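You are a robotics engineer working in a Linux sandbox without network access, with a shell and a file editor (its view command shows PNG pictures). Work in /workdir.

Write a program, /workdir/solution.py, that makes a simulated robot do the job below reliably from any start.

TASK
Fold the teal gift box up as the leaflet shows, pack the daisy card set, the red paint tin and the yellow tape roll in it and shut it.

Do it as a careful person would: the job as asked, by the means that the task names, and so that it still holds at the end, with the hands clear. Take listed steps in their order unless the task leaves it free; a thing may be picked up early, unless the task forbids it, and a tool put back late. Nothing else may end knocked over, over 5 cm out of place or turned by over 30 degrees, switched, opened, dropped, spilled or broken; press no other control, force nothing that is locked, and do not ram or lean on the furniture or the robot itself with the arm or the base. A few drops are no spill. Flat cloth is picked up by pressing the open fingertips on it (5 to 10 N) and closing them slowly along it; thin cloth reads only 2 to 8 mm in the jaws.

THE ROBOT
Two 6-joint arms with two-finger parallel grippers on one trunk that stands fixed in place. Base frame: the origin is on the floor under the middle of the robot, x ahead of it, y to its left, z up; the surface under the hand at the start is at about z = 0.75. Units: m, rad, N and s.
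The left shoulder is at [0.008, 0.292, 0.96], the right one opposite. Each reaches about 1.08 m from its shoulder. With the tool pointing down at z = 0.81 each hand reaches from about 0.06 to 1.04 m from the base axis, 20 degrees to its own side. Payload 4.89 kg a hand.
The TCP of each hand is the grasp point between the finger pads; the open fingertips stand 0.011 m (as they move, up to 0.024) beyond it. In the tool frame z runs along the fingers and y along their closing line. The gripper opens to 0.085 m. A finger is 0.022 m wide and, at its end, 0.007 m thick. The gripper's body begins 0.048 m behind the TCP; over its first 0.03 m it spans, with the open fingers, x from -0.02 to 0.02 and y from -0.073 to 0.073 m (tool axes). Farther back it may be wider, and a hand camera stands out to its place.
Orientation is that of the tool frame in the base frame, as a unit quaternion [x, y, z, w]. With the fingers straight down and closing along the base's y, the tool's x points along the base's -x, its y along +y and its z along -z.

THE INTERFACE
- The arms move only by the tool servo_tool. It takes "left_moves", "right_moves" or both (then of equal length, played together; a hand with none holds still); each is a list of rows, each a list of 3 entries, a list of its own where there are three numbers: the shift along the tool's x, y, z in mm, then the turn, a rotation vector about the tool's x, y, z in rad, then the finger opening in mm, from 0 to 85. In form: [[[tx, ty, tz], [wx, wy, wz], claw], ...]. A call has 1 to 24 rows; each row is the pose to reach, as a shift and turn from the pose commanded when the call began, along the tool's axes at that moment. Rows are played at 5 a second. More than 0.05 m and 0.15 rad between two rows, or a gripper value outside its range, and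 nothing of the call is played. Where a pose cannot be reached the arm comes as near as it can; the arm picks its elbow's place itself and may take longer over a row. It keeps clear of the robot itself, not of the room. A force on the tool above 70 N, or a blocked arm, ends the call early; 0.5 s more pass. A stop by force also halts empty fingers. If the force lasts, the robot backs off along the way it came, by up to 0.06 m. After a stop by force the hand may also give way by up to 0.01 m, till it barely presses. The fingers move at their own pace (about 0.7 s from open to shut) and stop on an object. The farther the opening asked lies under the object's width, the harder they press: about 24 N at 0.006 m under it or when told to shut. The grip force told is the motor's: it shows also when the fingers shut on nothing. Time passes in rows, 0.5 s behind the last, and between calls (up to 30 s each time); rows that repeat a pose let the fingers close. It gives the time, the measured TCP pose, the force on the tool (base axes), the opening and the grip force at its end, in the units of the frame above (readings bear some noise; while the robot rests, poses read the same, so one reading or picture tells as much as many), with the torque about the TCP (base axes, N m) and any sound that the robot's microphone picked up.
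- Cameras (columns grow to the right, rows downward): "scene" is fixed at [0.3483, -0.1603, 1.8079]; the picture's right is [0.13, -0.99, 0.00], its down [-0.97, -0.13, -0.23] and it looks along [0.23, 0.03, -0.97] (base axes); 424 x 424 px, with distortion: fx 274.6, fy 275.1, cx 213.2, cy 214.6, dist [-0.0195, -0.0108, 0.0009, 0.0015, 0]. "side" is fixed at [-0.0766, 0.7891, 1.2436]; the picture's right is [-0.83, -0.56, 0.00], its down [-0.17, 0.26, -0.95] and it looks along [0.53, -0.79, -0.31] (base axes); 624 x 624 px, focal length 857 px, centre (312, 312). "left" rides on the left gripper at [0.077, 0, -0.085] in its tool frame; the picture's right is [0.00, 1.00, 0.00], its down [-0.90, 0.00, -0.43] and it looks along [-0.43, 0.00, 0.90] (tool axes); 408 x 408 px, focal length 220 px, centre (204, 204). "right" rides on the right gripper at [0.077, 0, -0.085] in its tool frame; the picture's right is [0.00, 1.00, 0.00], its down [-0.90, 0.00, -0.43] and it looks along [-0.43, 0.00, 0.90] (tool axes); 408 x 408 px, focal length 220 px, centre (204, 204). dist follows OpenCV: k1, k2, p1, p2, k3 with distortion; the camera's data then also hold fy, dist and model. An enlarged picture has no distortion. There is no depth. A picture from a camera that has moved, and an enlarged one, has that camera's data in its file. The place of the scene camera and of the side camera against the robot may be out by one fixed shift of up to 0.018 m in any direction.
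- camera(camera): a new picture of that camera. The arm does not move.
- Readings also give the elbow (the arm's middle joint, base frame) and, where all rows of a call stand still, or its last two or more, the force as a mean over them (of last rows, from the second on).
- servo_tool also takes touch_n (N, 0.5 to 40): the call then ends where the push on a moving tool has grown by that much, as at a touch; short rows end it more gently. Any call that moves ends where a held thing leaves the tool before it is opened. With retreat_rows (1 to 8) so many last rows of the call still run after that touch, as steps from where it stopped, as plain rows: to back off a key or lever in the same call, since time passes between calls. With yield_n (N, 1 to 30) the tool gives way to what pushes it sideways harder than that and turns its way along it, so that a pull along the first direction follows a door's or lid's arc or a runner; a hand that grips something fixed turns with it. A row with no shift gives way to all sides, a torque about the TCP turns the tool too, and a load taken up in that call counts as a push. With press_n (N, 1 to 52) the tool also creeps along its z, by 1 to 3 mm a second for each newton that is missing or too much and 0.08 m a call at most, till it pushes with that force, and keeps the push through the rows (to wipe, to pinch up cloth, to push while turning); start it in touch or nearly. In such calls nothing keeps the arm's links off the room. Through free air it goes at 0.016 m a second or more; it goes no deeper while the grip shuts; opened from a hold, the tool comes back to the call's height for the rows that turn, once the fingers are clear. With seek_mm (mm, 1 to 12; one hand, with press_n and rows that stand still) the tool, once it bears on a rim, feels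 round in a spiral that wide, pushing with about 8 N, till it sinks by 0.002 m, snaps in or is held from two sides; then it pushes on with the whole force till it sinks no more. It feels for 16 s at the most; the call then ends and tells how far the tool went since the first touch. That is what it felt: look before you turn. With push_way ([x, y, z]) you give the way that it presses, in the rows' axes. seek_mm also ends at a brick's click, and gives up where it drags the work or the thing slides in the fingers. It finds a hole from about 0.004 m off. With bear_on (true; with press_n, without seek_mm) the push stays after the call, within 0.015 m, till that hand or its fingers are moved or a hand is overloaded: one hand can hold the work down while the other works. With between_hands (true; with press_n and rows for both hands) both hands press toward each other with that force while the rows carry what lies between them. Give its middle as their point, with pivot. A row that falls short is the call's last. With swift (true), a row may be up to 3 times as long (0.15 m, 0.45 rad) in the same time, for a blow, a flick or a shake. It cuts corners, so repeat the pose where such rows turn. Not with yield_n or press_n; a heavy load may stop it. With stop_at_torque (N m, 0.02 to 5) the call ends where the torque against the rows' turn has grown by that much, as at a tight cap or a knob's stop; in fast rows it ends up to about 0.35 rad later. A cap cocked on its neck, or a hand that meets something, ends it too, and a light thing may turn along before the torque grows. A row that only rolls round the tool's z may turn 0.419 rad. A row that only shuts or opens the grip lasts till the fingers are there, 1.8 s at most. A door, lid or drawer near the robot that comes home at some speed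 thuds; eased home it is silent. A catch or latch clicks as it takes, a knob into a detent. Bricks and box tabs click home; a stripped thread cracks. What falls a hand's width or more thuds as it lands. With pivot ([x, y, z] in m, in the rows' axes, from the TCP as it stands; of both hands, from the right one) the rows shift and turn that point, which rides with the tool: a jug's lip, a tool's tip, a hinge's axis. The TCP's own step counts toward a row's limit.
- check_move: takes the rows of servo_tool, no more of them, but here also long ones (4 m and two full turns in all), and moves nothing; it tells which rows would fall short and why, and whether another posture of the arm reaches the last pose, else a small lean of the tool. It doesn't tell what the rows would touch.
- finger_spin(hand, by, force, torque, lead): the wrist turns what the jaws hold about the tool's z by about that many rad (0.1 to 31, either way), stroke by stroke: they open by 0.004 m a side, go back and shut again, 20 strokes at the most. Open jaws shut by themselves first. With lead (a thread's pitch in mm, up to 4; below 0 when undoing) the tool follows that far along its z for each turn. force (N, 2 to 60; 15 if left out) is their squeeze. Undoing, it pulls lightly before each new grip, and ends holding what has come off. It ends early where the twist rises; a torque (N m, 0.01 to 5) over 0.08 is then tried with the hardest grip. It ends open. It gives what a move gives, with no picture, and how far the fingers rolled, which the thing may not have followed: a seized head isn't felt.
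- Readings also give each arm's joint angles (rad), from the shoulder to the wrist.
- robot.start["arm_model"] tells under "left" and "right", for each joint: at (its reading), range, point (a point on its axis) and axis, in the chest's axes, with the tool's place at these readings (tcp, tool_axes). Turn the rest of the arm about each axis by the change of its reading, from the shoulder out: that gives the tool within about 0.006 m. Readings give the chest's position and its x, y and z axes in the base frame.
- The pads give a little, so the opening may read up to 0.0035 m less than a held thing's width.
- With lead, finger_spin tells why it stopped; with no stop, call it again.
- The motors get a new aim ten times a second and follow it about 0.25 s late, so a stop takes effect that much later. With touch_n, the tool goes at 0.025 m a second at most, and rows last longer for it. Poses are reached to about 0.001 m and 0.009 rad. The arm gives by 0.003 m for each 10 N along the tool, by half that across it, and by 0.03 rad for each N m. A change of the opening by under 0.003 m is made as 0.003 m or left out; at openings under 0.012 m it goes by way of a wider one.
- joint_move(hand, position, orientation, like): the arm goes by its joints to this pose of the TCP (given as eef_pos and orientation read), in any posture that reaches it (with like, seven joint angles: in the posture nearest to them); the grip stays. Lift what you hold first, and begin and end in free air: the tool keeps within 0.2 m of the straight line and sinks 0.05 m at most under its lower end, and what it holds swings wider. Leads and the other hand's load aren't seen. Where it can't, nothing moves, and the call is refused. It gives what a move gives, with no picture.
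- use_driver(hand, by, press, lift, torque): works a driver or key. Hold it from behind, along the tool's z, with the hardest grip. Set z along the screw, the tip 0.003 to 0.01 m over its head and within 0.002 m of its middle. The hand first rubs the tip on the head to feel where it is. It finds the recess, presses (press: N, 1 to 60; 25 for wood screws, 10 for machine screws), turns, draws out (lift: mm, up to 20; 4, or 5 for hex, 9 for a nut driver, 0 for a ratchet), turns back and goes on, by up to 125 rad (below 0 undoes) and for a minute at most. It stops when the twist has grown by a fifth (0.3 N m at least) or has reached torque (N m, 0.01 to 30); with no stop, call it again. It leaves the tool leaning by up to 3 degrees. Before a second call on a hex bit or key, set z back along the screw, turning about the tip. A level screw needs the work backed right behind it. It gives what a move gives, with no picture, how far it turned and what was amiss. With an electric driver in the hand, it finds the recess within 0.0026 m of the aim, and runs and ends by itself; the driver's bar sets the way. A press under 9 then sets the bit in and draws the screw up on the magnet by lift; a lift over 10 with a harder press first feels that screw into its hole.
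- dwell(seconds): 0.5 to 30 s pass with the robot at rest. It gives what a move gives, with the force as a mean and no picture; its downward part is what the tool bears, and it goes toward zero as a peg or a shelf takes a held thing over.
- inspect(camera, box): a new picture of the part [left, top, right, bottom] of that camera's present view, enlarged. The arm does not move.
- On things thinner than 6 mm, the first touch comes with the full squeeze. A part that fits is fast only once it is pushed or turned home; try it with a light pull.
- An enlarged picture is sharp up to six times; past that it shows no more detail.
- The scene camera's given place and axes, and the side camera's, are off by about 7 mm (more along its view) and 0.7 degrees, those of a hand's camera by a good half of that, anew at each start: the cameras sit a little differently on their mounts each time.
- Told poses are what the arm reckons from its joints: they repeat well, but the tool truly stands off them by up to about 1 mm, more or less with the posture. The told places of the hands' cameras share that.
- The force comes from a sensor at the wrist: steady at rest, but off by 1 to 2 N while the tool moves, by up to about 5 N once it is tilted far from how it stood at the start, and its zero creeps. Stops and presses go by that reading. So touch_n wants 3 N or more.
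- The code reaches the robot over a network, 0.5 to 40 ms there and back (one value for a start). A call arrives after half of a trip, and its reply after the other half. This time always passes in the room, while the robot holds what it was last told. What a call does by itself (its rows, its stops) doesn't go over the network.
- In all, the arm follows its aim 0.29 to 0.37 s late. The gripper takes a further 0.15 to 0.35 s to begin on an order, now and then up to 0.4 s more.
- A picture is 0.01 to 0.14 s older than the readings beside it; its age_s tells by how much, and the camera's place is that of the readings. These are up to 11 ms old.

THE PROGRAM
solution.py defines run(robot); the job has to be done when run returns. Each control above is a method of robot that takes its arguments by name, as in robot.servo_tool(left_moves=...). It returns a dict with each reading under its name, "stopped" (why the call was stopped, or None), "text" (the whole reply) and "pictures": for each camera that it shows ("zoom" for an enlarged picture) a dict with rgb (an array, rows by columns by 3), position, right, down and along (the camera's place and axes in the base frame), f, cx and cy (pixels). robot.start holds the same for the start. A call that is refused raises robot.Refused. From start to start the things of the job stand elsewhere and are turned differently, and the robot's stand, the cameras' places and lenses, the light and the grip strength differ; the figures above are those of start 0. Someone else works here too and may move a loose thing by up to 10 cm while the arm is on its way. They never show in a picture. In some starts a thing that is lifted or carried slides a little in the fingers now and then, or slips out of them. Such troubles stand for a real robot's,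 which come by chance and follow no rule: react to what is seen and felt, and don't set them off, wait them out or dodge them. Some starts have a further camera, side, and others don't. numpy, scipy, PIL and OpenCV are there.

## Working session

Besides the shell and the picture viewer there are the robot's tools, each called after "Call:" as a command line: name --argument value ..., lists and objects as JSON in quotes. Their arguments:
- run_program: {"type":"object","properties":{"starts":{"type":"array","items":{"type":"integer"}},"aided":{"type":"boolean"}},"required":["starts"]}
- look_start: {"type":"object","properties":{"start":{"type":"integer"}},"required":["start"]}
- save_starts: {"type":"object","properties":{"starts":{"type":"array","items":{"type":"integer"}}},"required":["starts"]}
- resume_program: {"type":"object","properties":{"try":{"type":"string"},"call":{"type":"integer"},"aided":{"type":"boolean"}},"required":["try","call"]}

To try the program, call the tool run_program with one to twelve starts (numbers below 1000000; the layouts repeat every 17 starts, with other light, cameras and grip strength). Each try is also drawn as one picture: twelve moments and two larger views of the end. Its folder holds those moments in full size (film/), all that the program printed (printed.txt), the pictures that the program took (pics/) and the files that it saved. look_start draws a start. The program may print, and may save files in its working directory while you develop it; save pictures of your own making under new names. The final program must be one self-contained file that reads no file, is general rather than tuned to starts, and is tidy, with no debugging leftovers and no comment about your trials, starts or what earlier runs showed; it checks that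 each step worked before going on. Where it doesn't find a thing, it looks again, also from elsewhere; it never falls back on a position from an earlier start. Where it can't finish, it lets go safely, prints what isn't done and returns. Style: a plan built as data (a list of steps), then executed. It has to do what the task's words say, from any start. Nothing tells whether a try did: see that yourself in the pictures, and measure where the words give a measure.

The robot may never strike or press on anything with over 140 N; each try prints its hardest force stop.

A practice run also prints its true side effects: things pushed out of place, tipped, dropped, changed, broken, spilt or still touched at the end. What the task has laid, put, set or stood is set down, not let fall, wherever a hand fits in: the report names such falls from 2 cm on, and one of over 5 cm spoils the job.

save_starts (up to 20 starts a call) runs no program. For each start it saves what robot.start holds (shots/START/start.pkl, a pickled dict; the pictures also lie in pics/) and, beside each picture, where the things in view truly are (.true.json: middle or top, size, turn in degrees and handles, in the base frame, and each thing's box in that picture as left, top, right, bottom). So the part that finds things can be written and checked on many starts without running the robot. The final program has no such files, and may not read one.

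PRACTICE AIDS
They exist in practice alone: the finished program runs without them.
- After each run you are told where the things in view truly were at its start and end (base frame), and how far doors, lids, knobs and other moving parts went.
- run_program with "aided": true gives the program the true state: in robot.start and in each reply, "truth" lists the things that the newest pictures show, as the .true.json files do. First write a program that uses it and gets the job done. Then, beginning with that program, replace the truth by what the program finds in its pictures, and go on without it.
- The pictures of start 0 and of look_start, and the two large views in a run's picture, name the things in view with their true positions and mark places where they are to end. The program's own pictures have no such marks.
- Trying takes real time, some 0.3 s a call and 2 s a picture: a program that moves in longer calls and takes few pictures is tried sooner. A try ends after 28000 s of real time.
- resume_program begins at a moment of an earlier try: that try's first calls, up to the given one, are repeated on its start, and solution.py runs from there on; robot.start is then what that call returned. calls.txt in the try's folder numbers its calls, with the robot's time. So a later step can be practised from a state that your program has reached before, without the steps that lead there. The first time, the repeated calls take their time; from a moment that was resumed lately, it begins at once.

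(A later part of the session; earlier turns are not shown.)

```bash
cd /workdir; cat dev/core.py dev/eyes.py
```

```text
import re
import numpy as np
import cv2
from collections import namedtuple
from scipy.optimize import least_squares
from scipy.spatial.transform import Rotation

HANDS = ('left', 'right')
UP = np.array([0., 0., 1.])
DOWN = np.diag([-1., 1., -1.])
CARD = 3.0
PAD = 4.5
STIFFNESS = 1.85
Pose = namedtuple('Pose', 'p R grip')


class Trouble(Exception):
    pass


def vec(*v):
    return np.array(v, float)


def sin(deg):
    return np.sin(np.radians(deg))


def cos(deg):
    return np.cos(np.radians(deg))


def about(axis, deg):
    return Rotation.from_rotvec(np.asarray(axis, float) * np.radians(deg)).as_matrix()


def heading(deg):
    return vec(cos(deg), sin(deg), 0)


def wrap(deg, period=360.):
    return (deg + period / 2) % period - period / 2


def reach(grip):
    """How far the fingertips stand beyond the TCP at this opening."""
    return np.sqrt(57.15 ** 2 - (grip / 2 - 6.2) ** 2) - 32.9


def attitude(camera, lean=0., toward=0.):
    """Fingers down, the camera at one heading, the wrist leaning toward another."""
    return about(heading(toward + 90), lean) @ about(UP, camera - 180) @ DOWN


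def tip_pose(point, R, grip=0., across=0.):
    """The pose that puts the fingertips' line, `across` mm along the closing line, at a point."""
    return Pose(point - R @ vec(0, across, reach(grip)), R, grip)


class Arms:
    def __init__(self, robot):
        self.robot = robot
        self.now = robot.start
        self.aim = {h: self.pose(h) for h in HANDS}
        self.bearing = set()

    def pose(self, hand):
        return Pose(np.array(self.now[hand + '_eef_pos']) * 1000,
                    Rotation.from_quat(self.now[hand + '_orientation']).as_matrix(),
                    float(np.clip(self.now[hand + '_gripper_width'] * 1000, 0, 85)))

    def tip(self, hand, across=0.):
        p, R, grip = self.pose(hand)
        return p + R @ vec(0, across, reach(grip))

    def force(self, hand):
        return np.array(self.now[hand + '_ft_force'], float)

    def play(self, paths, carrying=False, **options):
        first = 0
        while first < max(map(len, paths.values())):
            rows = {}
            for hand, path in paths.items():
                p0, R0, _ = self.aim[hand]
                rows[hand + '_moves'] = [[(R0.T @ (p - p0)).tolist(), Rotation.from_matrix(R0.T @ R).as_rotvec().tolist(), float(grip)]
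                                         for p, R, grip in path[first:first + 24]]
            self.now = self.robot.servo_tool(**rows, **options)
            stopped = self.now['stopped']
            row = re.search(r'row (\d+)', stopped or '')
            played = int(row.group(1)) if row else 24
            for hand, path in paths.items():
                last = path[first:first + played][-1]
                exact = not (stopped or 'press_n' in options or 'out of reach' in self.now['text'])
                self.aim[hand] = last if exact else self.pose(hand)._replace(grip=last.grip)
            if stopped and (carrying or 'left the tool' not in stopped):
                return stopped
            first += max(1, played - 1) if stopped else played
        return None

    def move(self, ways, step=30., turn=7., hold=0, **options):
        """Takes each hand through its poses in straight rows; returns why it stopped, if it did."""
        ways = {h: [w] if isinstance(w, Pose) else list(w) for h, w in ways.items()}
        at = {h: self.aim[h] for h in ways}
        paths = {h: [] for h in ways}
        for i in range(max(map(len, ways.values()))):
            to = {h: w[min(i, len(w) - 1)] for h, w in ways.items()}
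            spin = {h: Rotation.from_matrix(at[h].R.T @ to[h].R).as_rotvec() for h in ways}
            count = int(np.ceil(max(max(np.linalg.norm(to[h].p - at[h].p) / step,
                                        np.degrees(np.linalg.norm(spin[h])) / turn, 1) for h in ways) - 1e-6))
            for h in ways:
                for f in np.arange(1, count + 1) / count:
                    paths[h].append(Pose(at[h].p + f * (to[h].p - at[h].p),
                                         at[h].R @ Rotation.from_rotvec(f * spin[h]).as_matrix(),
                                         at[h].grip + f * (to[h].grip - at[h].grip)))
            at = to
        return self.play({h: path + [path[-1]] * hold for h, path in paths.items()}, **options)

    def go(self, hand, way, **options):
        stopped = self.move({hand: way}, **options)
        if stopped:
            raise Trouble('the %s hand was stopped: %s' % (hand, stopped))

    def shifted(self, hand, shift):
        return self.aim[hand]._replace(p=self.aim[hand].p + shift)

    def grip(self, hand, opening):
        self.go(hand, self.aim[hand]._replace(grip=opening), hold=4)

    def feel(self, hand, shift, force=3.5, step=2.):
        """Moves by the shift until something is touched; tells whether it was."""
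        return bool(self.move({hand: self.shifted(hand, shift)}, step=step, touch_n=force))

    def bear(self, hand, force):
        """Leaves the hand pressing straight down, with no drag to any side."""
        self.bearing.add(hand)
        zero, shift = self.force(hand), vec(0, 0, 0)
        for _ in range(2):
            way = self.aim[hand].R.T @ -UP
            self.move({hand: self.shifted(hand, shift)}, hold=4, press_n=force, bear_on=True, push_way=way.tolist())
            shift = (self.force(hand) - zero) * vec(1, 1, 0) / STIFFNESS

    def settle(self, hand):
        """In free air the commanded pose is the measured one."""
        self.go(hand, self.aim[hand], hold=1)
        self.aim[hand] = self.pose(hand)._replace(grip=self.aim[hand].grip)

    def ease(self, hand):
        if hand in self.bearing:
            self.bearing.remove(hand)
            self.go(hand, self.shifted(hand, 40 * UP), step=10)
            self.settle(hand)

    def fly(self, goals, height):
        """Up to a height of the fingertips, across while the wrist turns the way its joints allow, and down."""
        ways = {}
        for hand, goal in goals.items():
            self.ease(hand)
            ends = []
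            for p, R, grip in (self.aim[hand], goal):
                tilt = np.cross(-UP, R[:, 2])
                tilt *= np.arccos(np.clip(-R[2, 2], -1, 1)) / max(np.linalg.norm(tilt), 1e-9)
                x = Rotation.from_rotvec(-tilt).apply(R[:, 0])
                shoulder = p - vec(60, 420 if hand == 'left' else -420, 0)
                middle = 180 + np.degrees(np.arctan2(shoulder[1], shoulder[0])) + (15 if hand == 'left' else -15)
                camera = middle + wrap(np.degrees(np.arctan2(x[1], x[0])) - middle)
                tip = p + R[:, 2] * reach(0)
                ends.append(np.r_[tip[:2], max(tip[2], height), tilt, camera])
            way = []
            for f in (0, 1 / 3, 2 / 3, 1):
                e = ends[0] + f * (ends[1] - ends[0])
                R = Rotation.from_rotvec(e[3:6]).as_matrix() @ attitude(e[6])
                way.append(Pose(e[:3] - R[:, 2] * reach(0), R, goal.grip if f else self.aim[hand].grip))
            ways[hand] = way + [goal]
        stopped = self.move(ways, step=40, turn=8)
        if stopped:
            raise Trouble('a hand was stopped on its way: %s' % stopped)


# ---------------------------------------------------------------- the things

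TABLE = 750.
Item = namedtuple('Item', 'name length width height tint')
CARDS = Item('daisy card set', 78., 55., 18., 'pastel')
TIN = Item('red paint tin', 74., 49., 20., 'red')
TAPE = Item('yellow tape roll', 44., 44., 19., 'yellow')
ITEMS = (CARDS, TIN, TAPE)
Place = namedtuple('Place', 'x y yaw')
Panel = namedtuple('Panel', 'parent crease out outline')


def both_halves(*half):
    return list(half) + [(-x, y) for x, y in half[::-1]]


def box_panels():
    """The flat blank: x to the box's right side, y to its lid; `out` is the heading away from each crease."""
    panels = {
        'base': Panel(None, (0, 0), 0, both_halves((91.4, -69.1), (91.4, 69.1))),
        'front wall': Panel('base', (0, -69.1), -90, both_halves((93.2, -69.1), (93.2, -107.1))),
        'wall top': Panel('front wall', (0, -107.1), -90, both_halves((89.2, -107.1), (89.2, -114))),
        'inner wall': Panel('wall top', (0, -114), -90, both_halves(
            (89.2, -114), (86, -150), (68, -150), (66, -153), (35, -153), (33, -150))),
        'back wall': Panel('base', (0, 69.1), 90, both_halves((91.7, 69.1), (91.7, 108.2))),
        'lid': Panel('back wall', (0, 108.2), 90, both_halves((88, 108.2), (88, 236))),
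        'flap': Panel('lid', (0, 236), 90, both_halves((82, 236), (70.5, 265)))}
    for hand, s in (('left', -1), ('right', 1)):
        for name, parent, (x, y), out, outline in (
                ('side', 'base', (91.4, 0), 90 - 90 * s, ((91.4, -66.7), (129.7, -66.7), (129.7, 66.7), (91.4, 66.7))),
                ('front ear', hand + ' side', (0, -65.7), -90, ((94.6, -65.7), (128, -65.7), (128, -94.2), (118, -114.7), (94.6, -114.7))),
                ('back ear', hand + ' side', (0, 65.7), 90, ((94.6, 65.7), (128, 65.7), (128, 90.7), (118, 110.7), (94.6, 110.7))),
                ('wing', 'lid', (87, 0), 90 - 90 * s, ((87, 114), (101.5, 121.5), (110.5, 134), (117.4, 149), (117.4, 217), (87, 229)))):
            panels[hand + ' ' + name] = Panel(parent, (s * x, y), out, [(s * u, v) for u, v in outline])
    return panels


PANELS = box_panels()


def folded(name, points, folds):
    """Where points of a flat panel lie, in the box's frame, with the creases at these angles."""
    while name != 'base':
        parent, crease, out, _ = PANELS[name]
        hinge = vec(*crease, CARD / 2)
        points = (points - hinge) @ about(heading(out - 90), folds.get(name, 0)).T + hinge
        name = parent
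    return points


def box_faces(folds, loose=()):
    """For an eye in the box's frame, the faces that it sees, and whether each is firmly placed."""
    sheets = [[folded(name, vec(*[(x, y, z) for x, y in panel.outline]), folds) for z in (0, CARD)] + [name not in loose]
              for name, panel in PANELS.items()]
    return lambda eye: [(inner if (eye - inner[0]) @ (inner[0] - outer[0]) > 0 else outer, firm) for outer, inner, firm in sheets]


def footprint(item):
    if item is TAPE:
        return vec(*[heading(a) * item.width / 2 for a in range(0, 360, 20)])
    return vec(*[(x * item.length / 2, y * item.width / 2, 0) for x, y in ((1, 1), (-1, 1), (-1, -1), (1, -1))])


def item_faces(item, floor):
    return lambda eye: [(footprint(item) + (floor + item.height) * UP, True)]


def placed(place, points):
    return np.asarray(points, float) @ about(UP, place[2]).T + vec(place[0], place[1], TABLE)


def local(place, points):
    return (points - vec(place[0], place[1], TABLE)) @ about(UP, place[2])


# ---------------------------------------------------------------- seeing

MAP_CORNER, MAP_SIZE = vec(100, -760), vec(960, 1560)
CONTRAST = {'teal': (-1, 1, 0), 'red': (1, -1, 0), 'yellow': (.5, .5, -1), 'pastel': (0, .5, .5)}
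MOUNT_PLAY = vec(3, 3, 3, .005, .005, .005)


class View:
    """A hand camera's picture, its colours taken relative to the table's grey."""

    def __init__(self, picture, mount):
        rgb = picture['rgb'].astype(np.float32) + 2
        grey = (rgb.min(2) > .75 * rgb.max(2)) & (rgb.min(2) > .5 * np.percentile(rgb.min(2), 95))
        self.colour = cv2.GaussianBlur(rgb / np.median(rgb[grey], axis=0), (0, 0), .7)
        self.eye = vec(*picture['position']) * 1000
        self.axes = vec(picture['right'], picture['down'], picture['along'])
        self.focal, self.middle = picture['f'], vec(picture['cx'], picture['cy']) - .5
        self.mount = mount

    def pixels(self, points, mount=None):
        mount = self.mount if mount is None else mount
        seen = (points - self.eye) @ (Rotation.from_rotvec(mount[3:]).as_matrix() @ self.axes).T + mount[:3]
        return self.middle + self.focal * seen[..., :2] / np.maximum(seen[..., 2:], 1)

    @staticmethod
    def sample(image, pixels, outside=0.):
        return cv2.remap(image.astype(np.float32), pixels.astype(np.float32), None, cv2.INTER_LINEAR,
                         borderMode=cv2.BORDER_CONSTANT, borderValue=outside)

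    def mask(self, tint):
        r, g, b = cv2.split(self.colour)
        teal = (g > 1.55 * r) & (b < 1.35 * g) & (g > .17)
        return {'teal': teal,
                'table': ~teal & (np.minimum(r, b) > .5),
                'red': (r > 1.5 * g) & (r > 1.5 * b) & (g < 1.25 * b) & (r > .3),
                'yellow': (g > 1.6 * b) & (g > .72 * r) & (r > g) & (r > .4),
                'pastel': (b > 1.07 * r) & (b > 1.02 * g) & (r > .55) | (b > 1.25)
                          | (r > 1.2 * g) & (r < 1.7 * g) & (g > 1.15 * b) & (g < 1.7 * b) & (r > .6)}[tint]

    def from_above(self, tint, height, cell):
        """How much of each cell of a map of the table shows that tint."""
        x, y = np.meshgrid(*[np.arange(0, size, cell) + corner for corner, size in zip(MAP_CORNER, MAP_SIZE)])
        return self.sample(self.mask(tint), self.pixels(np.dstack([x, y, np.full_like(x, TABLE + height)])))

    def edges(self, faces, place, tint, span):
        """Points of a model's outline, the outline's normals, and where along them the picture has the edge."""
        faces = faces(local(place, self.eye))
        covered = np.zeros(self.colour.shape[:2], np.uint8)
        points, normals = [], []
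        for face, firm in faces:
            corners = self.pixels(placed(place, face))
            cv2.fillPoly(covered, [np.round(corners * 16).astype(np.int32)], 1, shift=4)
            sense = np.sign(cv2.contourArea(corners.astype(np.float32), oriented=True))
            for a, b, (dx, dy) in zip(face, np.roll(face, -1, 0), np.roll(corners, -1, 0) - corners):
                count = int(np.linalg.norm(b - a) / 5) * firm
                points += [a + (b - a) * (i + .5) / count for i in range(count)]
                normals += [sense * vec(dy, -dx) / max(np.hypot(dx, dy), 1e-6)] * count
        points, normals = np.array(points), np.array(normals)
        steps = np.arange(-span - 1, span + 1.1, .5)
        lines = self.pixels(placed(place, points))[:, None] + normals[:, None] * steps[:, None]
        outer = self.sample(covered, lines[:, steps > 1.6], 1).max(1) < .5
        points, normals, lines = points[outer], normals[outer], lines[outer]
        if not len(points):
            return points, normals, normals, 0
        profile = self.sample(self.colour @ np.float32(CONTRAST[tint]), lines, np.nan)
        drop = np.nan_to_num(profile[:, :-4] - profile[:, 4:])
        rows, best = np.arange(len(drop)), drop[:, 1:-1].argmax(1) + 1
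        before, peak, after = (drop[rows, best + i] for i in (-1, 0, 1))
        good = (peak > .08) & (peak >= np.maximum(before, after))
        if tint == 'teal':
            good &= self.sample(self.mask('table'), lines[rows, best + 2, None] + 3 * normals[:, None])[:, 0] > .5
        finer = .25 * (before - after) / np.minimum(before - 2 * peak + after, -1e-6)
        found = lines[rows, best + 2] + normals * finer[:, None]
        return points[good], normals[good], found[good], len(points)


def fit_outline(views, faces, place, tint, mounts=()):
    """Slides and turns a model till its outline meets the pictures' edges; the listed camera mounts are fitted too.

    Returns the place and the share of the outline that was met."""
    def trial_mounts(state):
        return {id(m): state[4 + 6 * i:10 + 6 * i] * MOUNT_PLAY for i, m in enumerate(mounts)}

    def misses(state):
        trial = trial_mounts(state)
        return np.concatenate([((view.pixels(placed(state, points), trial.get(id(view.mount))) - found) * normals).sum(1)
                               for view, (points, normals, found, _) in zip(views, edges)]) + state[3]

    def cost(state):
        miss = misses(state) * 6 / span
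        return np.r_[np.sign(miss) * np.sqrt(np.log1p(miss ** 2)), 3 * state[3], 1.5 * state[4:], (state[:3] - place) / 50]

    state = np.concatenate([place, [0]] + [m / MOUNT_PLAY for m in mounts])
    for span in (10, 6, 3):
        edges = [view.edges(faces, state, tint, span) for view in views]
        if sum(len(e[0]) for e in edges) < 8:
            return place, 0.
        state = least_squares(cost, state).x
        for mount in mounts:
            mount[:] = trial_mounts(state)[id(mount)]
    return Place(*state[:2], wrap(state[2])), (np.abs(misses(state)) < 1.2).sum() / sum(e[3] for e in edges)


def spot_box(views, folds, cell=5.):
    """Searches the whole table for the box's teal shape; returns its rough place, or None."""
    teal = sum(view.from_above('teal', CARD, cell) for view in views)
    evidence = np.clip(2 * teal - sum(view.from_above('table', CARD, cell) for view in views), -1, 1)
    half = int(290 / cell)
    evidence = np.pad(evidence, half)
    faces = box_faces(folds)(vec(0, 0, 1e5))
    best = (0, None)
    for yaw in range(-180, 180, 4):
        shape = np.zeros((2 * half + 1,) * 2, np.float32)
        for face, _ in faces:
            cv2.fillPoly(shape, [np.round((face @ about(UP, yaw).T)[:, :2] / cell + half).astype(np.int32)], 1)
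        _, score, _, at = cv2.minMaxLoc(cv2.matchTemplate(evidence, shape / shape.sum(), cv2.TM_CCORR))
        best = max(best, (score, Place(*(MAP_CORNER + cell * vec(*at)), yaw)), key=lambda b: b[0])
    return best[1] if best[0] > .6 else None


def spot_item(views, item, cell=2.):
    """Looks for a patch of the item's tint and size; returns its rough place, or None."""
    best = (28, None)
    for view in views:
        patches = (view.from_above(item.tint, item.height, cell) > .4).astype(np.uint8)
        patches = cv2.morphologyEx(patches, cv2.MORPH_CLOSE, np.ones((5, 5)))
        for contour in cv2.findContours(patches, cv2.RETR_EXTERNAL, cv2.CHAIN_APPROX_SIMPLE)[0]:
            middle, (a, b), yaw = cv2.minAreaRect(contour)
            misfit = abs(max(a, b) * cell - item.length) + abs(min(a, b) * cell - item.width)
            if misfit < best[0] and cv2.contourArea(cv2.convexHull(contour)) > .7 * a * b:
                best = (misfit, Place(*(MAP_CORNER + cell * vec(*middle)), wrap(yaw + 90 * (a < b), 180)))
    return best[1]
```

```bash
cd /workdir; cat dev/job.py dev/main.py dev/spy.py dev/build.py
```

```text
# ---------------------------------------------------------------- the job

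HOME = Place(575., 45., 0.)
MIDDLE = vec(0, 50, 0)
OWN_SIDE = {'left': 90., 'right': -90.}
SHOULDER = {'left': vec(8, 292), 'right': vec(8, -292)}
STANDBY = {'left': vec(500, 420, 970), 'right': vec(460, -400, 1000)}
LOOKOUTS = ({'left': (600, 150), 'right': (600, -330)}, {'left': (520, 520), 'right': (480, -150)},
            {'left': (720, 0), 'right': (430, -520)})
PARKING = {'left': ((430, 470), (430, 580), (540, 580), (430, 690)),
           'right': ((450, -480), (340, -520), (450, -600), (340, -630))}
PACKING = {CARDS: Place(-43, 2, 90), TIN: Place(35, 27, 0), TAPE: Place(38, -26, 90)}
DRAG_POINTS = (((0, -130), (0, 245)), ((-112, 0), (112, 0)), ((-110, -88), (100, 180)), ((110, -88), (-100, 180)))
LID = ('back wall', 'lid', 'flap', 'left wing', 'right wing')
SIDE = {'left': -1, 'right': 1}


def other(hand):
    return 'left' if hand == 'right' else 'right'


def distance(a, b):
    return np.hypot(a[0] - b[0], a[1] - b[1])


class Job:
    def __init__(self, robot):
        self.robot = robot
        self.arms = Arms(robot)
        self.mounts = {h: np.zeros(6) for h in HANDS}
        self.box, self.folds, self.items = None, {}, {}
        self.anchor = {}

    def at(self, x, y, z=0.):
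        """A point of the box's frame in the base frame."""
        return placed(self.box, (x, y, z))

    def way(self, angle):
        return heading(self.box.yaw + angle)

    def attitude(self, camera, lean=0., toward=0.):
        return attitude(self.box.yaw + camera, lean, self.box.yaw + toward)

    # ------------------------------------------------------------ looking

    def view(self, hand):
        self.arms.go(hand, self.arms.aim[hand])
        rows, columns = self.robot.start['pictures'][hand]['rgb'].shape[:2]
        reply = self.robot.inspect(camera=hand, box=[0, 0, columns, rows])
        return View(reply['pictures']['zoom'], self.mounts[hand])

    def stand_by(self, *hands):
        goals = {h: tip_pose(STANDBY[h], attitude(180)) for h in hands if distance(self.arms.tip(h), STANDBY[h]) > 30}
        if goals:
            self.arms.fly(goals, 930 if self.folds.get('back wall') else 850)

    def survey(self, items=ITEMS):
        """Looks over the table from high up, and from further places for whatever is still missing."""
        views = []
        for lookout in LOOKOUTS:
            self.arms.fly({h: Pose(vec(*lookout[h], 1200), attitude(OWN_SIDE[h]), 85) for h in HANDS}, 1100)
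            views += [self.view(h) for h in HANDS]
            found = {item: spot_item(views, item) for item in items}
            rough = spot_box(views, self.folds)
            if rough and all(found.values()):
                self.items.update(found)
                self.box = fit_outline(views, self.model(), rough, 'teal')[0]
                return
        raise Trouble('not seen anywhere: ' + ', '.join([i.name for i in items if not found[i]] + ['the box'] * (not rough)))

    def model(self):
        return box_faces(self.folds, LID if 0 < self.folds.get('back wall', 0) < 80 else ())

    def overlook(self, hand, turn=0., shift=0., height=250.):
        if other(hand) not in self.arms.bearing:
            self.stand_by(other(hand))
        side = OWN_SIDE[hand] + turn
        front = 0 if self.folds.get('front wall') else 25
        over = self.at(0, front, height) + heading(side) * (100 + shift)
        self.arms.fly({hand: Pose(over, attitude(side), 85)}, TABLE + height - 60)
        return self.view(hand)

    def locate(self, hand):
        """Finds the box's exact place; returns the picture."""
        self.follow()
        for _ in range(2):
            view = self.overlook(hand)
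            for guess in (lambda: self.box, lambda: spot_box([view], self.folds) or self.box):
                place, share = fit_outline([view], self.model(), guess(), 'teal')
                if share > .45:
                    self.box = place
                    return view
            self.survey(())
        raise Trouble('the box does not have the shape that it should have by now')

    def calibrate(self):
        """The flat blank, seen from opposite sides and two heights, tells how each camera sits on its hand."""
        views = [self.overlook(h, *spot) for h in HANDS[::-1] for spot in ((0, 0, 250), (180, -30, 250), (180, -110, 120))]
        for _ in range(2):
            self.box, share = fit_outline(views, self.model(), self.box, 'teal', list(self.mounts.values()))
        return share > .6

    # ------------------------------------------------------------ the three things

    def hand_for(self, place):
        return 'left' if distance(place, SHOULDER['left']) < 900 and place.y > -280 else 'right'

    @staticmethod
    def grasp(hand, item, place, floor, room=0., any_way=True):
        """Fingers across the item's width, the camera as near as may be toward the hand's own shoulder."""
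        back = np.degrees(np.arctan2(*(SHOULDER[hand] - place[:2])[::-1]))
        camera = back if item is TAPE and any_way else back + wrap(place.yaw - back, 180)
        return tip_pose(placed(place, (0, 0, floor + 5)), attitude(camera), item.width)._replace(grip=min(85, item.width + room))

    def floor_at(self, place):
        return CARD if self.folds and (np.abs(local(self.box, placed(place, (0, 0, 0)))[:2]) < (90, 68)).all() else 0.

    def see(self, view, item):
        rough = spot_item([view], item)
        if rough:
            place, share = fit_outline([view], item_faces(item, self.floor_at(rough)), rough, item.tint)
            self.items[item] = place if share > .4 else rough
        return rough is not None

    def pick(self, item):
        """Takes an item wherever it lies now and lifts it a little; returns the hand."""
        A = self.arms
        for _ in range(6):
            place = self.items[item]
            hand = self.hand_for(place)
            self.stand_by(other(hand))
            hover = self.grasp(hand, item, place, 140, 85)
            A.fly({hand: hover}, 930 if self.folds else 870)
            if not self.see(self.view(hand), item):
                self.survey([item])
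            elif distance(self.items[item], place) < 25:
                floor = self.floor_at(place)
                grasp = self.grasp(hand, item, self.items[item], floor, 8 if floor else 28, not floor)
                A.go(hand, grasp._replace(p=grasp.p + 40 * UP))
                if not A.move({hand: grasp}, step=6, touch_n=8):
                    A.grip(hand, item.width - 4)
                    A.go(hand, A.shifted(hand, 50 * UP), step=15, hold=1)
                    if self.holds(hand, item):
                        return hand
                    A.go(hand, grasp._replace(grip=A.aim[hand].grip), step=6, touch_n=8)
                A.grip(hand, grasp.grip)
        raise Trouble('the %s could not be picked up' % item.name)

    def holds(self, hand, item):
        return self.arms.now[hand + '_grip_force'] > 8 and abs(self.arms.pose(hand).grip - item.width + 1) < 4

    def carry(self, hand, item, place, height):
        """Carries low, so that an item that slips does not fall far; tells whether it is still held."""
        A = self.arms
        goal = self.grasp(hand, item, place, height, -4, False)
        A.fly({hand: goal}, TABLE + height)
        return self.holds(hand, item)

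    def set_down(self, hand, item, place, floor):
        """Lowers till the item stands and lets go; tells whether it stood at the expected level."""
        A = self.arms
        goal = self.grasp(hand, item, place, floor, -4, False)
        if not A.move({hand: goal._replace(p=goal.p + 30 * UP)}, step=15):
            A.move({hand: goal._replace(p=goal.p - 8 * UP)}, step=4, touch_n=4)
        level = A.pose(hand).p[2] - goal.p[2]
        A.grip(hand, item.width + 6)
        A.go(hand, A.shifted(hand, 55 * UP), step=15)
        self.items[item] = place
        return level < 12

    def drag_path(self):
        start, end = self.at(*MIDDLE), placed(HOME, MIDDLE)
        return [start, vec(min(start[0], end[0]), end[1], TABLE), end]

    def in_the_way(self, place):
        """Whether a thing there would be met by the blank on its way, or by the hands that fold it."""
        path = self.drag_path()
        middles = np.concatenate([np.linspace(a, b, 20) for a, b in zip(path, path[1:])])
        beyond = np.abs((placed(place, (0, 0, 0)) - middles) @ about(UP, self.box.yaw))[:, :2] - (130, 215)
        gap = np.linalg.norm(np.maximum(beyond, 0), axis=1)
        return distance(place, path[-1]) < 340 or gap.min() < min(gap[0] - 3, 70) or gap[0] == 0

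    def park(self, item):
        hand = self.pick(item)
        free = [s for s in (Place(*s, 0) for s in PARKING[hand])
                if all(distance(s, p) > 95 for i, p in self.items.items() if i is not item)]
        spot = min(free, key=self.in_the_way)
        if self.carry(hand, item, spot, 45):
            self.set_down(hand, item, spot, 0)

    def clear(self):
        """Puts aside whatever is in the way, till a fresh look finds nothing there."""
        for _ in range(4):
            self.survey()
            hindering = [item for item in ITEMS if self.in_the_way(self.items[item])]
            if not hindering:
                return True
            for item in hindering:
                self.park(item)
        return False

    def pack(self, item):
        A = self.arms
        hand = self.pick(item)
        if local(self.box, A.tip(hand))[1] > 60:
            if not self.carry(hand, item, Place(*self.at(-165, 0)[:2], self.items[item].yaw), 70):
                return False
        berth = lambda: Place(*self.at(*PACKING[item][:2])[:2], self.box.yaw + PACKING[item].yaw)
        if self.carry(hand, item, berth(), 70):
            self.set_down(hand, item, berth(), CARD)
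        return self.packed(item)

    def packed(self, item):
        view = self.locate('left')
        if not self.see(view, item):
            return False
        x, y, _ = local(self.box, placed(self.items[item], footprint(item))).T
        return np.abs(x).max() < 83 and -54 < y.min() and y.max() < 62

    # ------------------------------------------------------------ bringing the blank

    def drag(self):
        A = self.arms
        path = self.drag_path()
        self.stand_by('right')
        A.fly({'left': tip_pose(path[0] + 11 * UP, attitude(180))}, 850)
        A.feel('left', -14 * UP)
        A.go('left', A.shifted('left', -5 * UP))
        A.go('left', [A.shifted('left', p - path[0]) for p in path[1:]], step=14)
        A.go('left', A.shifted('left', 30 * UP))

    def swivel(self):
        """Turns the blank toward its working heading under one fingertip of each hand."""
        A = self.arms
        options = []
        for pair in DRAG_POINTS:
            for left, right in (pair, pair[::-1]):
                line = self.at(*left) - self.at(*right)
                off = wrap(np.degrees(np.arctan2(line[1], line[0])) - 90)
                if abs(off) < 55:
                    turn = np.clip(wrap(HOME.yaw - self.box.yaw), -55 - off, 55 - off)
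                    options.append((round(abs(turn)) - abs(off + turn / 2) / 100, turn, left, right))
        _, turn, *points = max(options)
        start, end = self.at(*MIDDLE), placed(HOME, MIDDLE)

        def pose(point, part, z):
            p = start + part * (end - start) + about(UP, self.box.yaw + part * turn) @ (vec(*point, z) - MIDDLE)
            return tip_pose(p, attitude(180 + turn * (part - .5)))

        A.fly({h: pose(p, 0, 10) for h, p in zip(HANDS, points)}, 830)
        level = {}
        for hand in HANDS:
            A.feel(hand, -14 * UP)
            level[hand] = A.tip(hand)[2] - TABLE - 5
        parts = np.linspace(0, 1, 2 + int(abs(turn) / 4))
        A.move({h: [pose(p, part, level[h]) for part in parts] for h, p in zip(HANDS, points)}, step=14)
        A.move({h: A.shifted(h, 30 * UP) for h in HANDS})
        self.box = Place(*(end - about(UP, self.box.yaw + turn) @ MIDDLE)[:2], self.box.yaw + turn)

    def bring(self):
        for _ in range(7):
            off = placed(HOME, MIDDLE) - self.at(*MIDDLE)
            if np.linalg.norm(off) < 12 and abs(wrap(self.box.yaw - HOME.yaw)) < 4:
                return True
            if np.linalg.norm(off) > 60:
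                self.drag()
                self.box = Place(*(self.box[:2] + off[:2]), self.box.yaw)
            else:
                self.swivel()
            self.locate('left')
        return False

    def back_off(self):
        """Opens both hands and takes them straight up."""
        A = self.arms
        for hand in sorted(HANDS, key=lambda h: h in A.bearing):
            A.ease(hand)
            A.settle(hand)
            A.move({hand: A.aim[hand]._replace(grip=min(85, A.pose(hand).grip + 14))}, hold=4)
            A.move({hand: A.shifted(hand, max(0, TABLE + 120 - A.tip(hand)[2]) * UP)}, step=12)


# ---------------------------------------------------------------- the plan

Step = namedtuple('Step', 'what skill args')
PLAN = [
    Step('clear the way for the blank', Job.clear, ()),
    Step('bring the blank in front of the robot', Job.bring, ()),
    Step('clear the room around the blank', Job.clear, ()),
    Step('line up the hand cameras', Job.calibrate, ()),
    *[Step('fold up the %s side' % side, Job.fold_side, (side,)) for side in SIDE],
    *[Step('fold in the %s %s ear' % (side, end), Job.fold_ear, (side, end)) for end in ('back', 'front') for side in SIDE],
    *[Step('set the %s side upright' % side, Job.square, (side,)) for side in SIDE],
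    Step('raise the front wall', Job.raise_front, ()),
    Step('roll the inner wall over till its tabs click', Job.roll_front, ()),
    Step('raise the back wall', Job.raise_back, ()),
    Step('bend the left wing', Job.bend, ('left wing', 120)),
    Step('fold in the left wing', Job.squeeze, ('left wing',)),
    Step('bend the right wing', Job.bend, ('right wing', 120)),
    Step('fold in the right wing', Job.squeeze, ('right wing',)),
    Step('fold in the flap', Job.bend, ('flap', 97)),
    *[Step('pack the ' + item.name, Job.pack, (item,)) for item in ITEMS],
    Step('shut the lid', Job.shut, ()),
]


def perform(job, step, tries=3):
    """Does a step, again if its own check fails; returns what was amiss, or None."""
    amiss = None
    for _ in range(tries):
        try:
            if step.skill(job, *step.args):
                return None
            amiss = 'its check failed'
        except (Trouble, job.robot.Refused) as trouble:
            amiss = str(trouble)
            job.back_off()
        note('amiss', amiss)
    return amiss


def run(robot):
    job = Job(robot)
    for number, step in enumerate(PLAN):
        amiss = perform(job, step)
        if amiss:
            job.back_off()
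            print('Not done: %s (%s).' % (', '.join(s.what for s in PLAN[number:]), amiss))
            break
    job.stand_by(*HANDS)

# ======== development only
import pickle, base64, traceback
np.set_printoptions(precision=1, suppress=True, linewidth=200)
class Spy:
    def __init__(s, robot):
        s.r = robot; s.start = dict(robot.start); s.Refused = robot.Refused; s.n = CALL0; s.truth = robot.start.get('truth', []); s.views = []; s.t = 0
        s.cams = {c: p for c, p in s.start.get('pictures', {}).items() if c in ('side', 'scene')}
        s.start['pictures'] = {h: {'rgb': np.zeros((408, 408, 3))} for h in HANDS}
        s.log = open('log.txt', 'w'); s.out = open('notes.txt', 'w'); s.job = None
    def say(s, *a):
        s.out.write(f'[{s.n} {s.t:.0f}s] ' + ' '.join(f'{x:.1f}' if isinstance(x, (float, np.floating)) else str(np.array(x)) if isinstance(x, Place) else str(x) for x in a) + '\n'); s.out.flush()
    def __getattr__(s, name):
        f = getattr(s.r, name)
        def call(**kw):
            r = f(**kw); s.n += 1; s.t = r.get('t', s.t)
            if r.get('pictures') and 'truth' in r: s.truth = r['truth']
            if name == 'inspect' and kw['camera'] in HANDS:
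                J = s.job; s.views.append(dict(n=s.n, cam=kw['camera'], pic=r['pictures']['zoom'], truth=r.get('truth'), folds=dict(J.folds), box=J.box and tuple(J.box), mount=J.mounts[kw['camera']].copy()))
            extra = [l for l in r['text'].split('\n') if not l.startswith(('t:', 'left_', 'right_', 'chest', 'left joints', 'right joints', 'head')) and 'as much as was asked' not in l and 'times; it has' not in l and l.strip()]
            if extra and name == 'servo_tool' and not ('touch_n' in kw and 'touch' in extra[0] and len(extra) == 1): s.say('   TEXT', ' / '.join(extra)[:160])
            if 'left_eef_pos' in r:
                s.log.write(f"{s.n} {name} t={r['t']} " + ' | '.join(f"{np.array(r[h+'_eef_pos'])*1000} F{np.array(r[h+'_ft_force'])} w{r[h+'_gripper_width']*1000:.1f} q{list(r[h+'_joint angles'])}" for h in HANDS) + '\n'); s.log.flush()
            return r
        return call
    def snap(s, radius=170):
        if not s.cams:
            for c in ('side', 'scene'):
                try: s.cams[c] = s.camera(camera=c)['pictures'][c]; break
                except s.Refused: pass
        cam = 'side' if 'side' in s.cams else 'scene'; p = s.cams[cam]
        d = s.job.at(0, 30, 40) / 1000 - p['position']; z = d @ p['along']
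        u, v = p['cx'] + p['f'] * (d @ p['right']) / z, p['cy'] + p['f'] * (d @ p['down']) / z
        N = p['rgb'].shape[0]; k = min(p['f'] * radius / 1000 / z, N / 2)
        u, v = np.clip([u, v], k, N - k)
        s.inspect(camera=cam, box=[int(u - k), int(v - k), int(u + k), int(v + k)])
        return s.state()
    def state(s):
        o = []
        for t in s.truth:
            k = ''.join(w[0] for w in t['name'].split()[3:]).upper()
            if 'now' in t and abs(t['now']) > 1.5: o.append(k + f"={t['now']:.0f}")
        return ' '.join(sorted(o)) + ' ' + s.error()
    def error(s):
        p = true_place(s.truth)
        return '' if p is None or not s.job.box else 'err%s' % np.r_[np.array(s.job.box[:2]) - p[:2], wrap(s.job.box[2] - p[2])]
def true_place(truth):
    M = {'back wall': (0, 69.1), 'front wall': (0, -69.1), 'left side': (-91.4, 0), 'right side': (91.4, 0)}
    box = [t for t in truth or [] if t['name'] == 'teal gift box']
    if not box: return None
    A, B = [(0, 0)], [box[0]['centre'][:2]]
    for t in truth:
        n = t['name'].replace('teal gift box ', '')
        if n in M: A.append(M[n]); B.append(t['pivot'][:2])
    A, B = np.array(A, float), np.array(B) * 1000
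    a0, b0 = A.mean(0), B.mean(0); H = (A - a0).T @ (B - b0)
    a = np.degrees(np.arctan2(H[0, 1] - H[1, 0], H[0, 0] + H[1, 1])) if len(A) > 2 else box[0]['yaw']
    return np.r_[b0 - about(UP, a)[:2, :2] @ a0, a]
def note(*a, snap=False):
    SPY.say('  ', *a, SPY.snap() if snap and SNAPS else '')
def wrapped(name, after):
    f = getattr(Job, name)
    def g(self, *a, **k):
        r = f(self, *a, **k); after(self, r, *a); return r
    setattr(Job, name, g)
wrapped('locate', lambda J, r, *a: note('located', J.box, SPY.state()))
def seen(J, r, view, item):
    t = [t for t in SPY.truth if t['name'] == item.name]
    note('see', item.tint, r, J.items[item], 'err%s' % np.r_[np.array(J.items[item][:2]) - np.array(t[0]['centre'][:2]) * 1000, wrap(J.items[item][2] - t[0]['yaw'], 180)] if t else '')
wrapped('see', seen)
wrapped('calibrate', lambda J, r: note('mounts', *[m / MOUNT_PLAY for m in J.mounts.values()], SPY.error()))
def run(robot):
    global SPY
    SPY = spy = Spy(robot); J = spy.job = Job(spy); A = J.arms; states = {}; first = 0
    if STATE:
        first, box, J.folds, items, J.mounts, A.bearing, J.anchor, aim = pickle.loads(base64.b64decode(STATE))
        J.box = Place(*box); J.items = {i: Place(*items[i.name]) for i in ITEMS}; A.aim = {h: Pose(*aim[h]) for h in HANDS}
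    try:
        for number, step in list(enumerate(PLAN))[first:LAST]:
            if J.box: states[number] = (spy.n, base64.b64encode(pickle.dumps((number, tuple(J.box), J.folds, {i.name: tuple(p) for i, p in J.items.items()}, J.mounts, A.bearing, J.anchor, {h: tuple(A.aim[h]) for h in HANDS}))).decode())
            spy.say('STEP', number, step.what)
            amiss = perform(J, step, TRIES)
            if amiss:
                note('failed', snap=True); print('FAILED', number, step.what, amiss[:150]); break
        else:
            if LAST is None or LAST >= len(PLAN): J.stand_by(*HANDS); note('end', snap=True)
            else: states[LAST] = (spy.n, base64.b64encode(pickle.dumps((LAST, tuple(J.box), J.folds, {i.name: tuple(p) for i, p in J.items.items()}, J.mounts, A.bearing, J.anchor, {h: tuple(A.aim[h]) for h in HANDS}))).decode())
    except Exception:
        print(traceback.format_exc()[-700:])
    pickle.dump(states, open('states.pkl', 'wb')); pickle.dump(spy.views, open('views.pkl', 'wb'))
# usage: build.py [last=N] [tries=N] [snaps=0/1] [from=RUN:STEP]
import sys,pickle
o=dict(a.split('=') for a in sys.argv[1:]); state,call='',0
if 'from' in o:
    r,k=o['from'].split(':'); call,state=pickle.load(open(f'/workdir/runs/{r}/states.pkl','rb'))[int(k)]; print('resume',r,'call',call)
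s=''.join(open(f'/workdir/dev/{f}.py').read() for f in 'core eyes job fold lid main'.split())
s+=f"\nLAST={o.get('last')}; TRIES={o.get('tries',1)}; SNAPS={o.get('snaps',1)}; CALL0={call}; STATE={state!r}\n"+open('/workdir/dev/spy.py').read()
compile(s,'solution.py','exec'); open('/workdir/solution.py','w').write(s)
```

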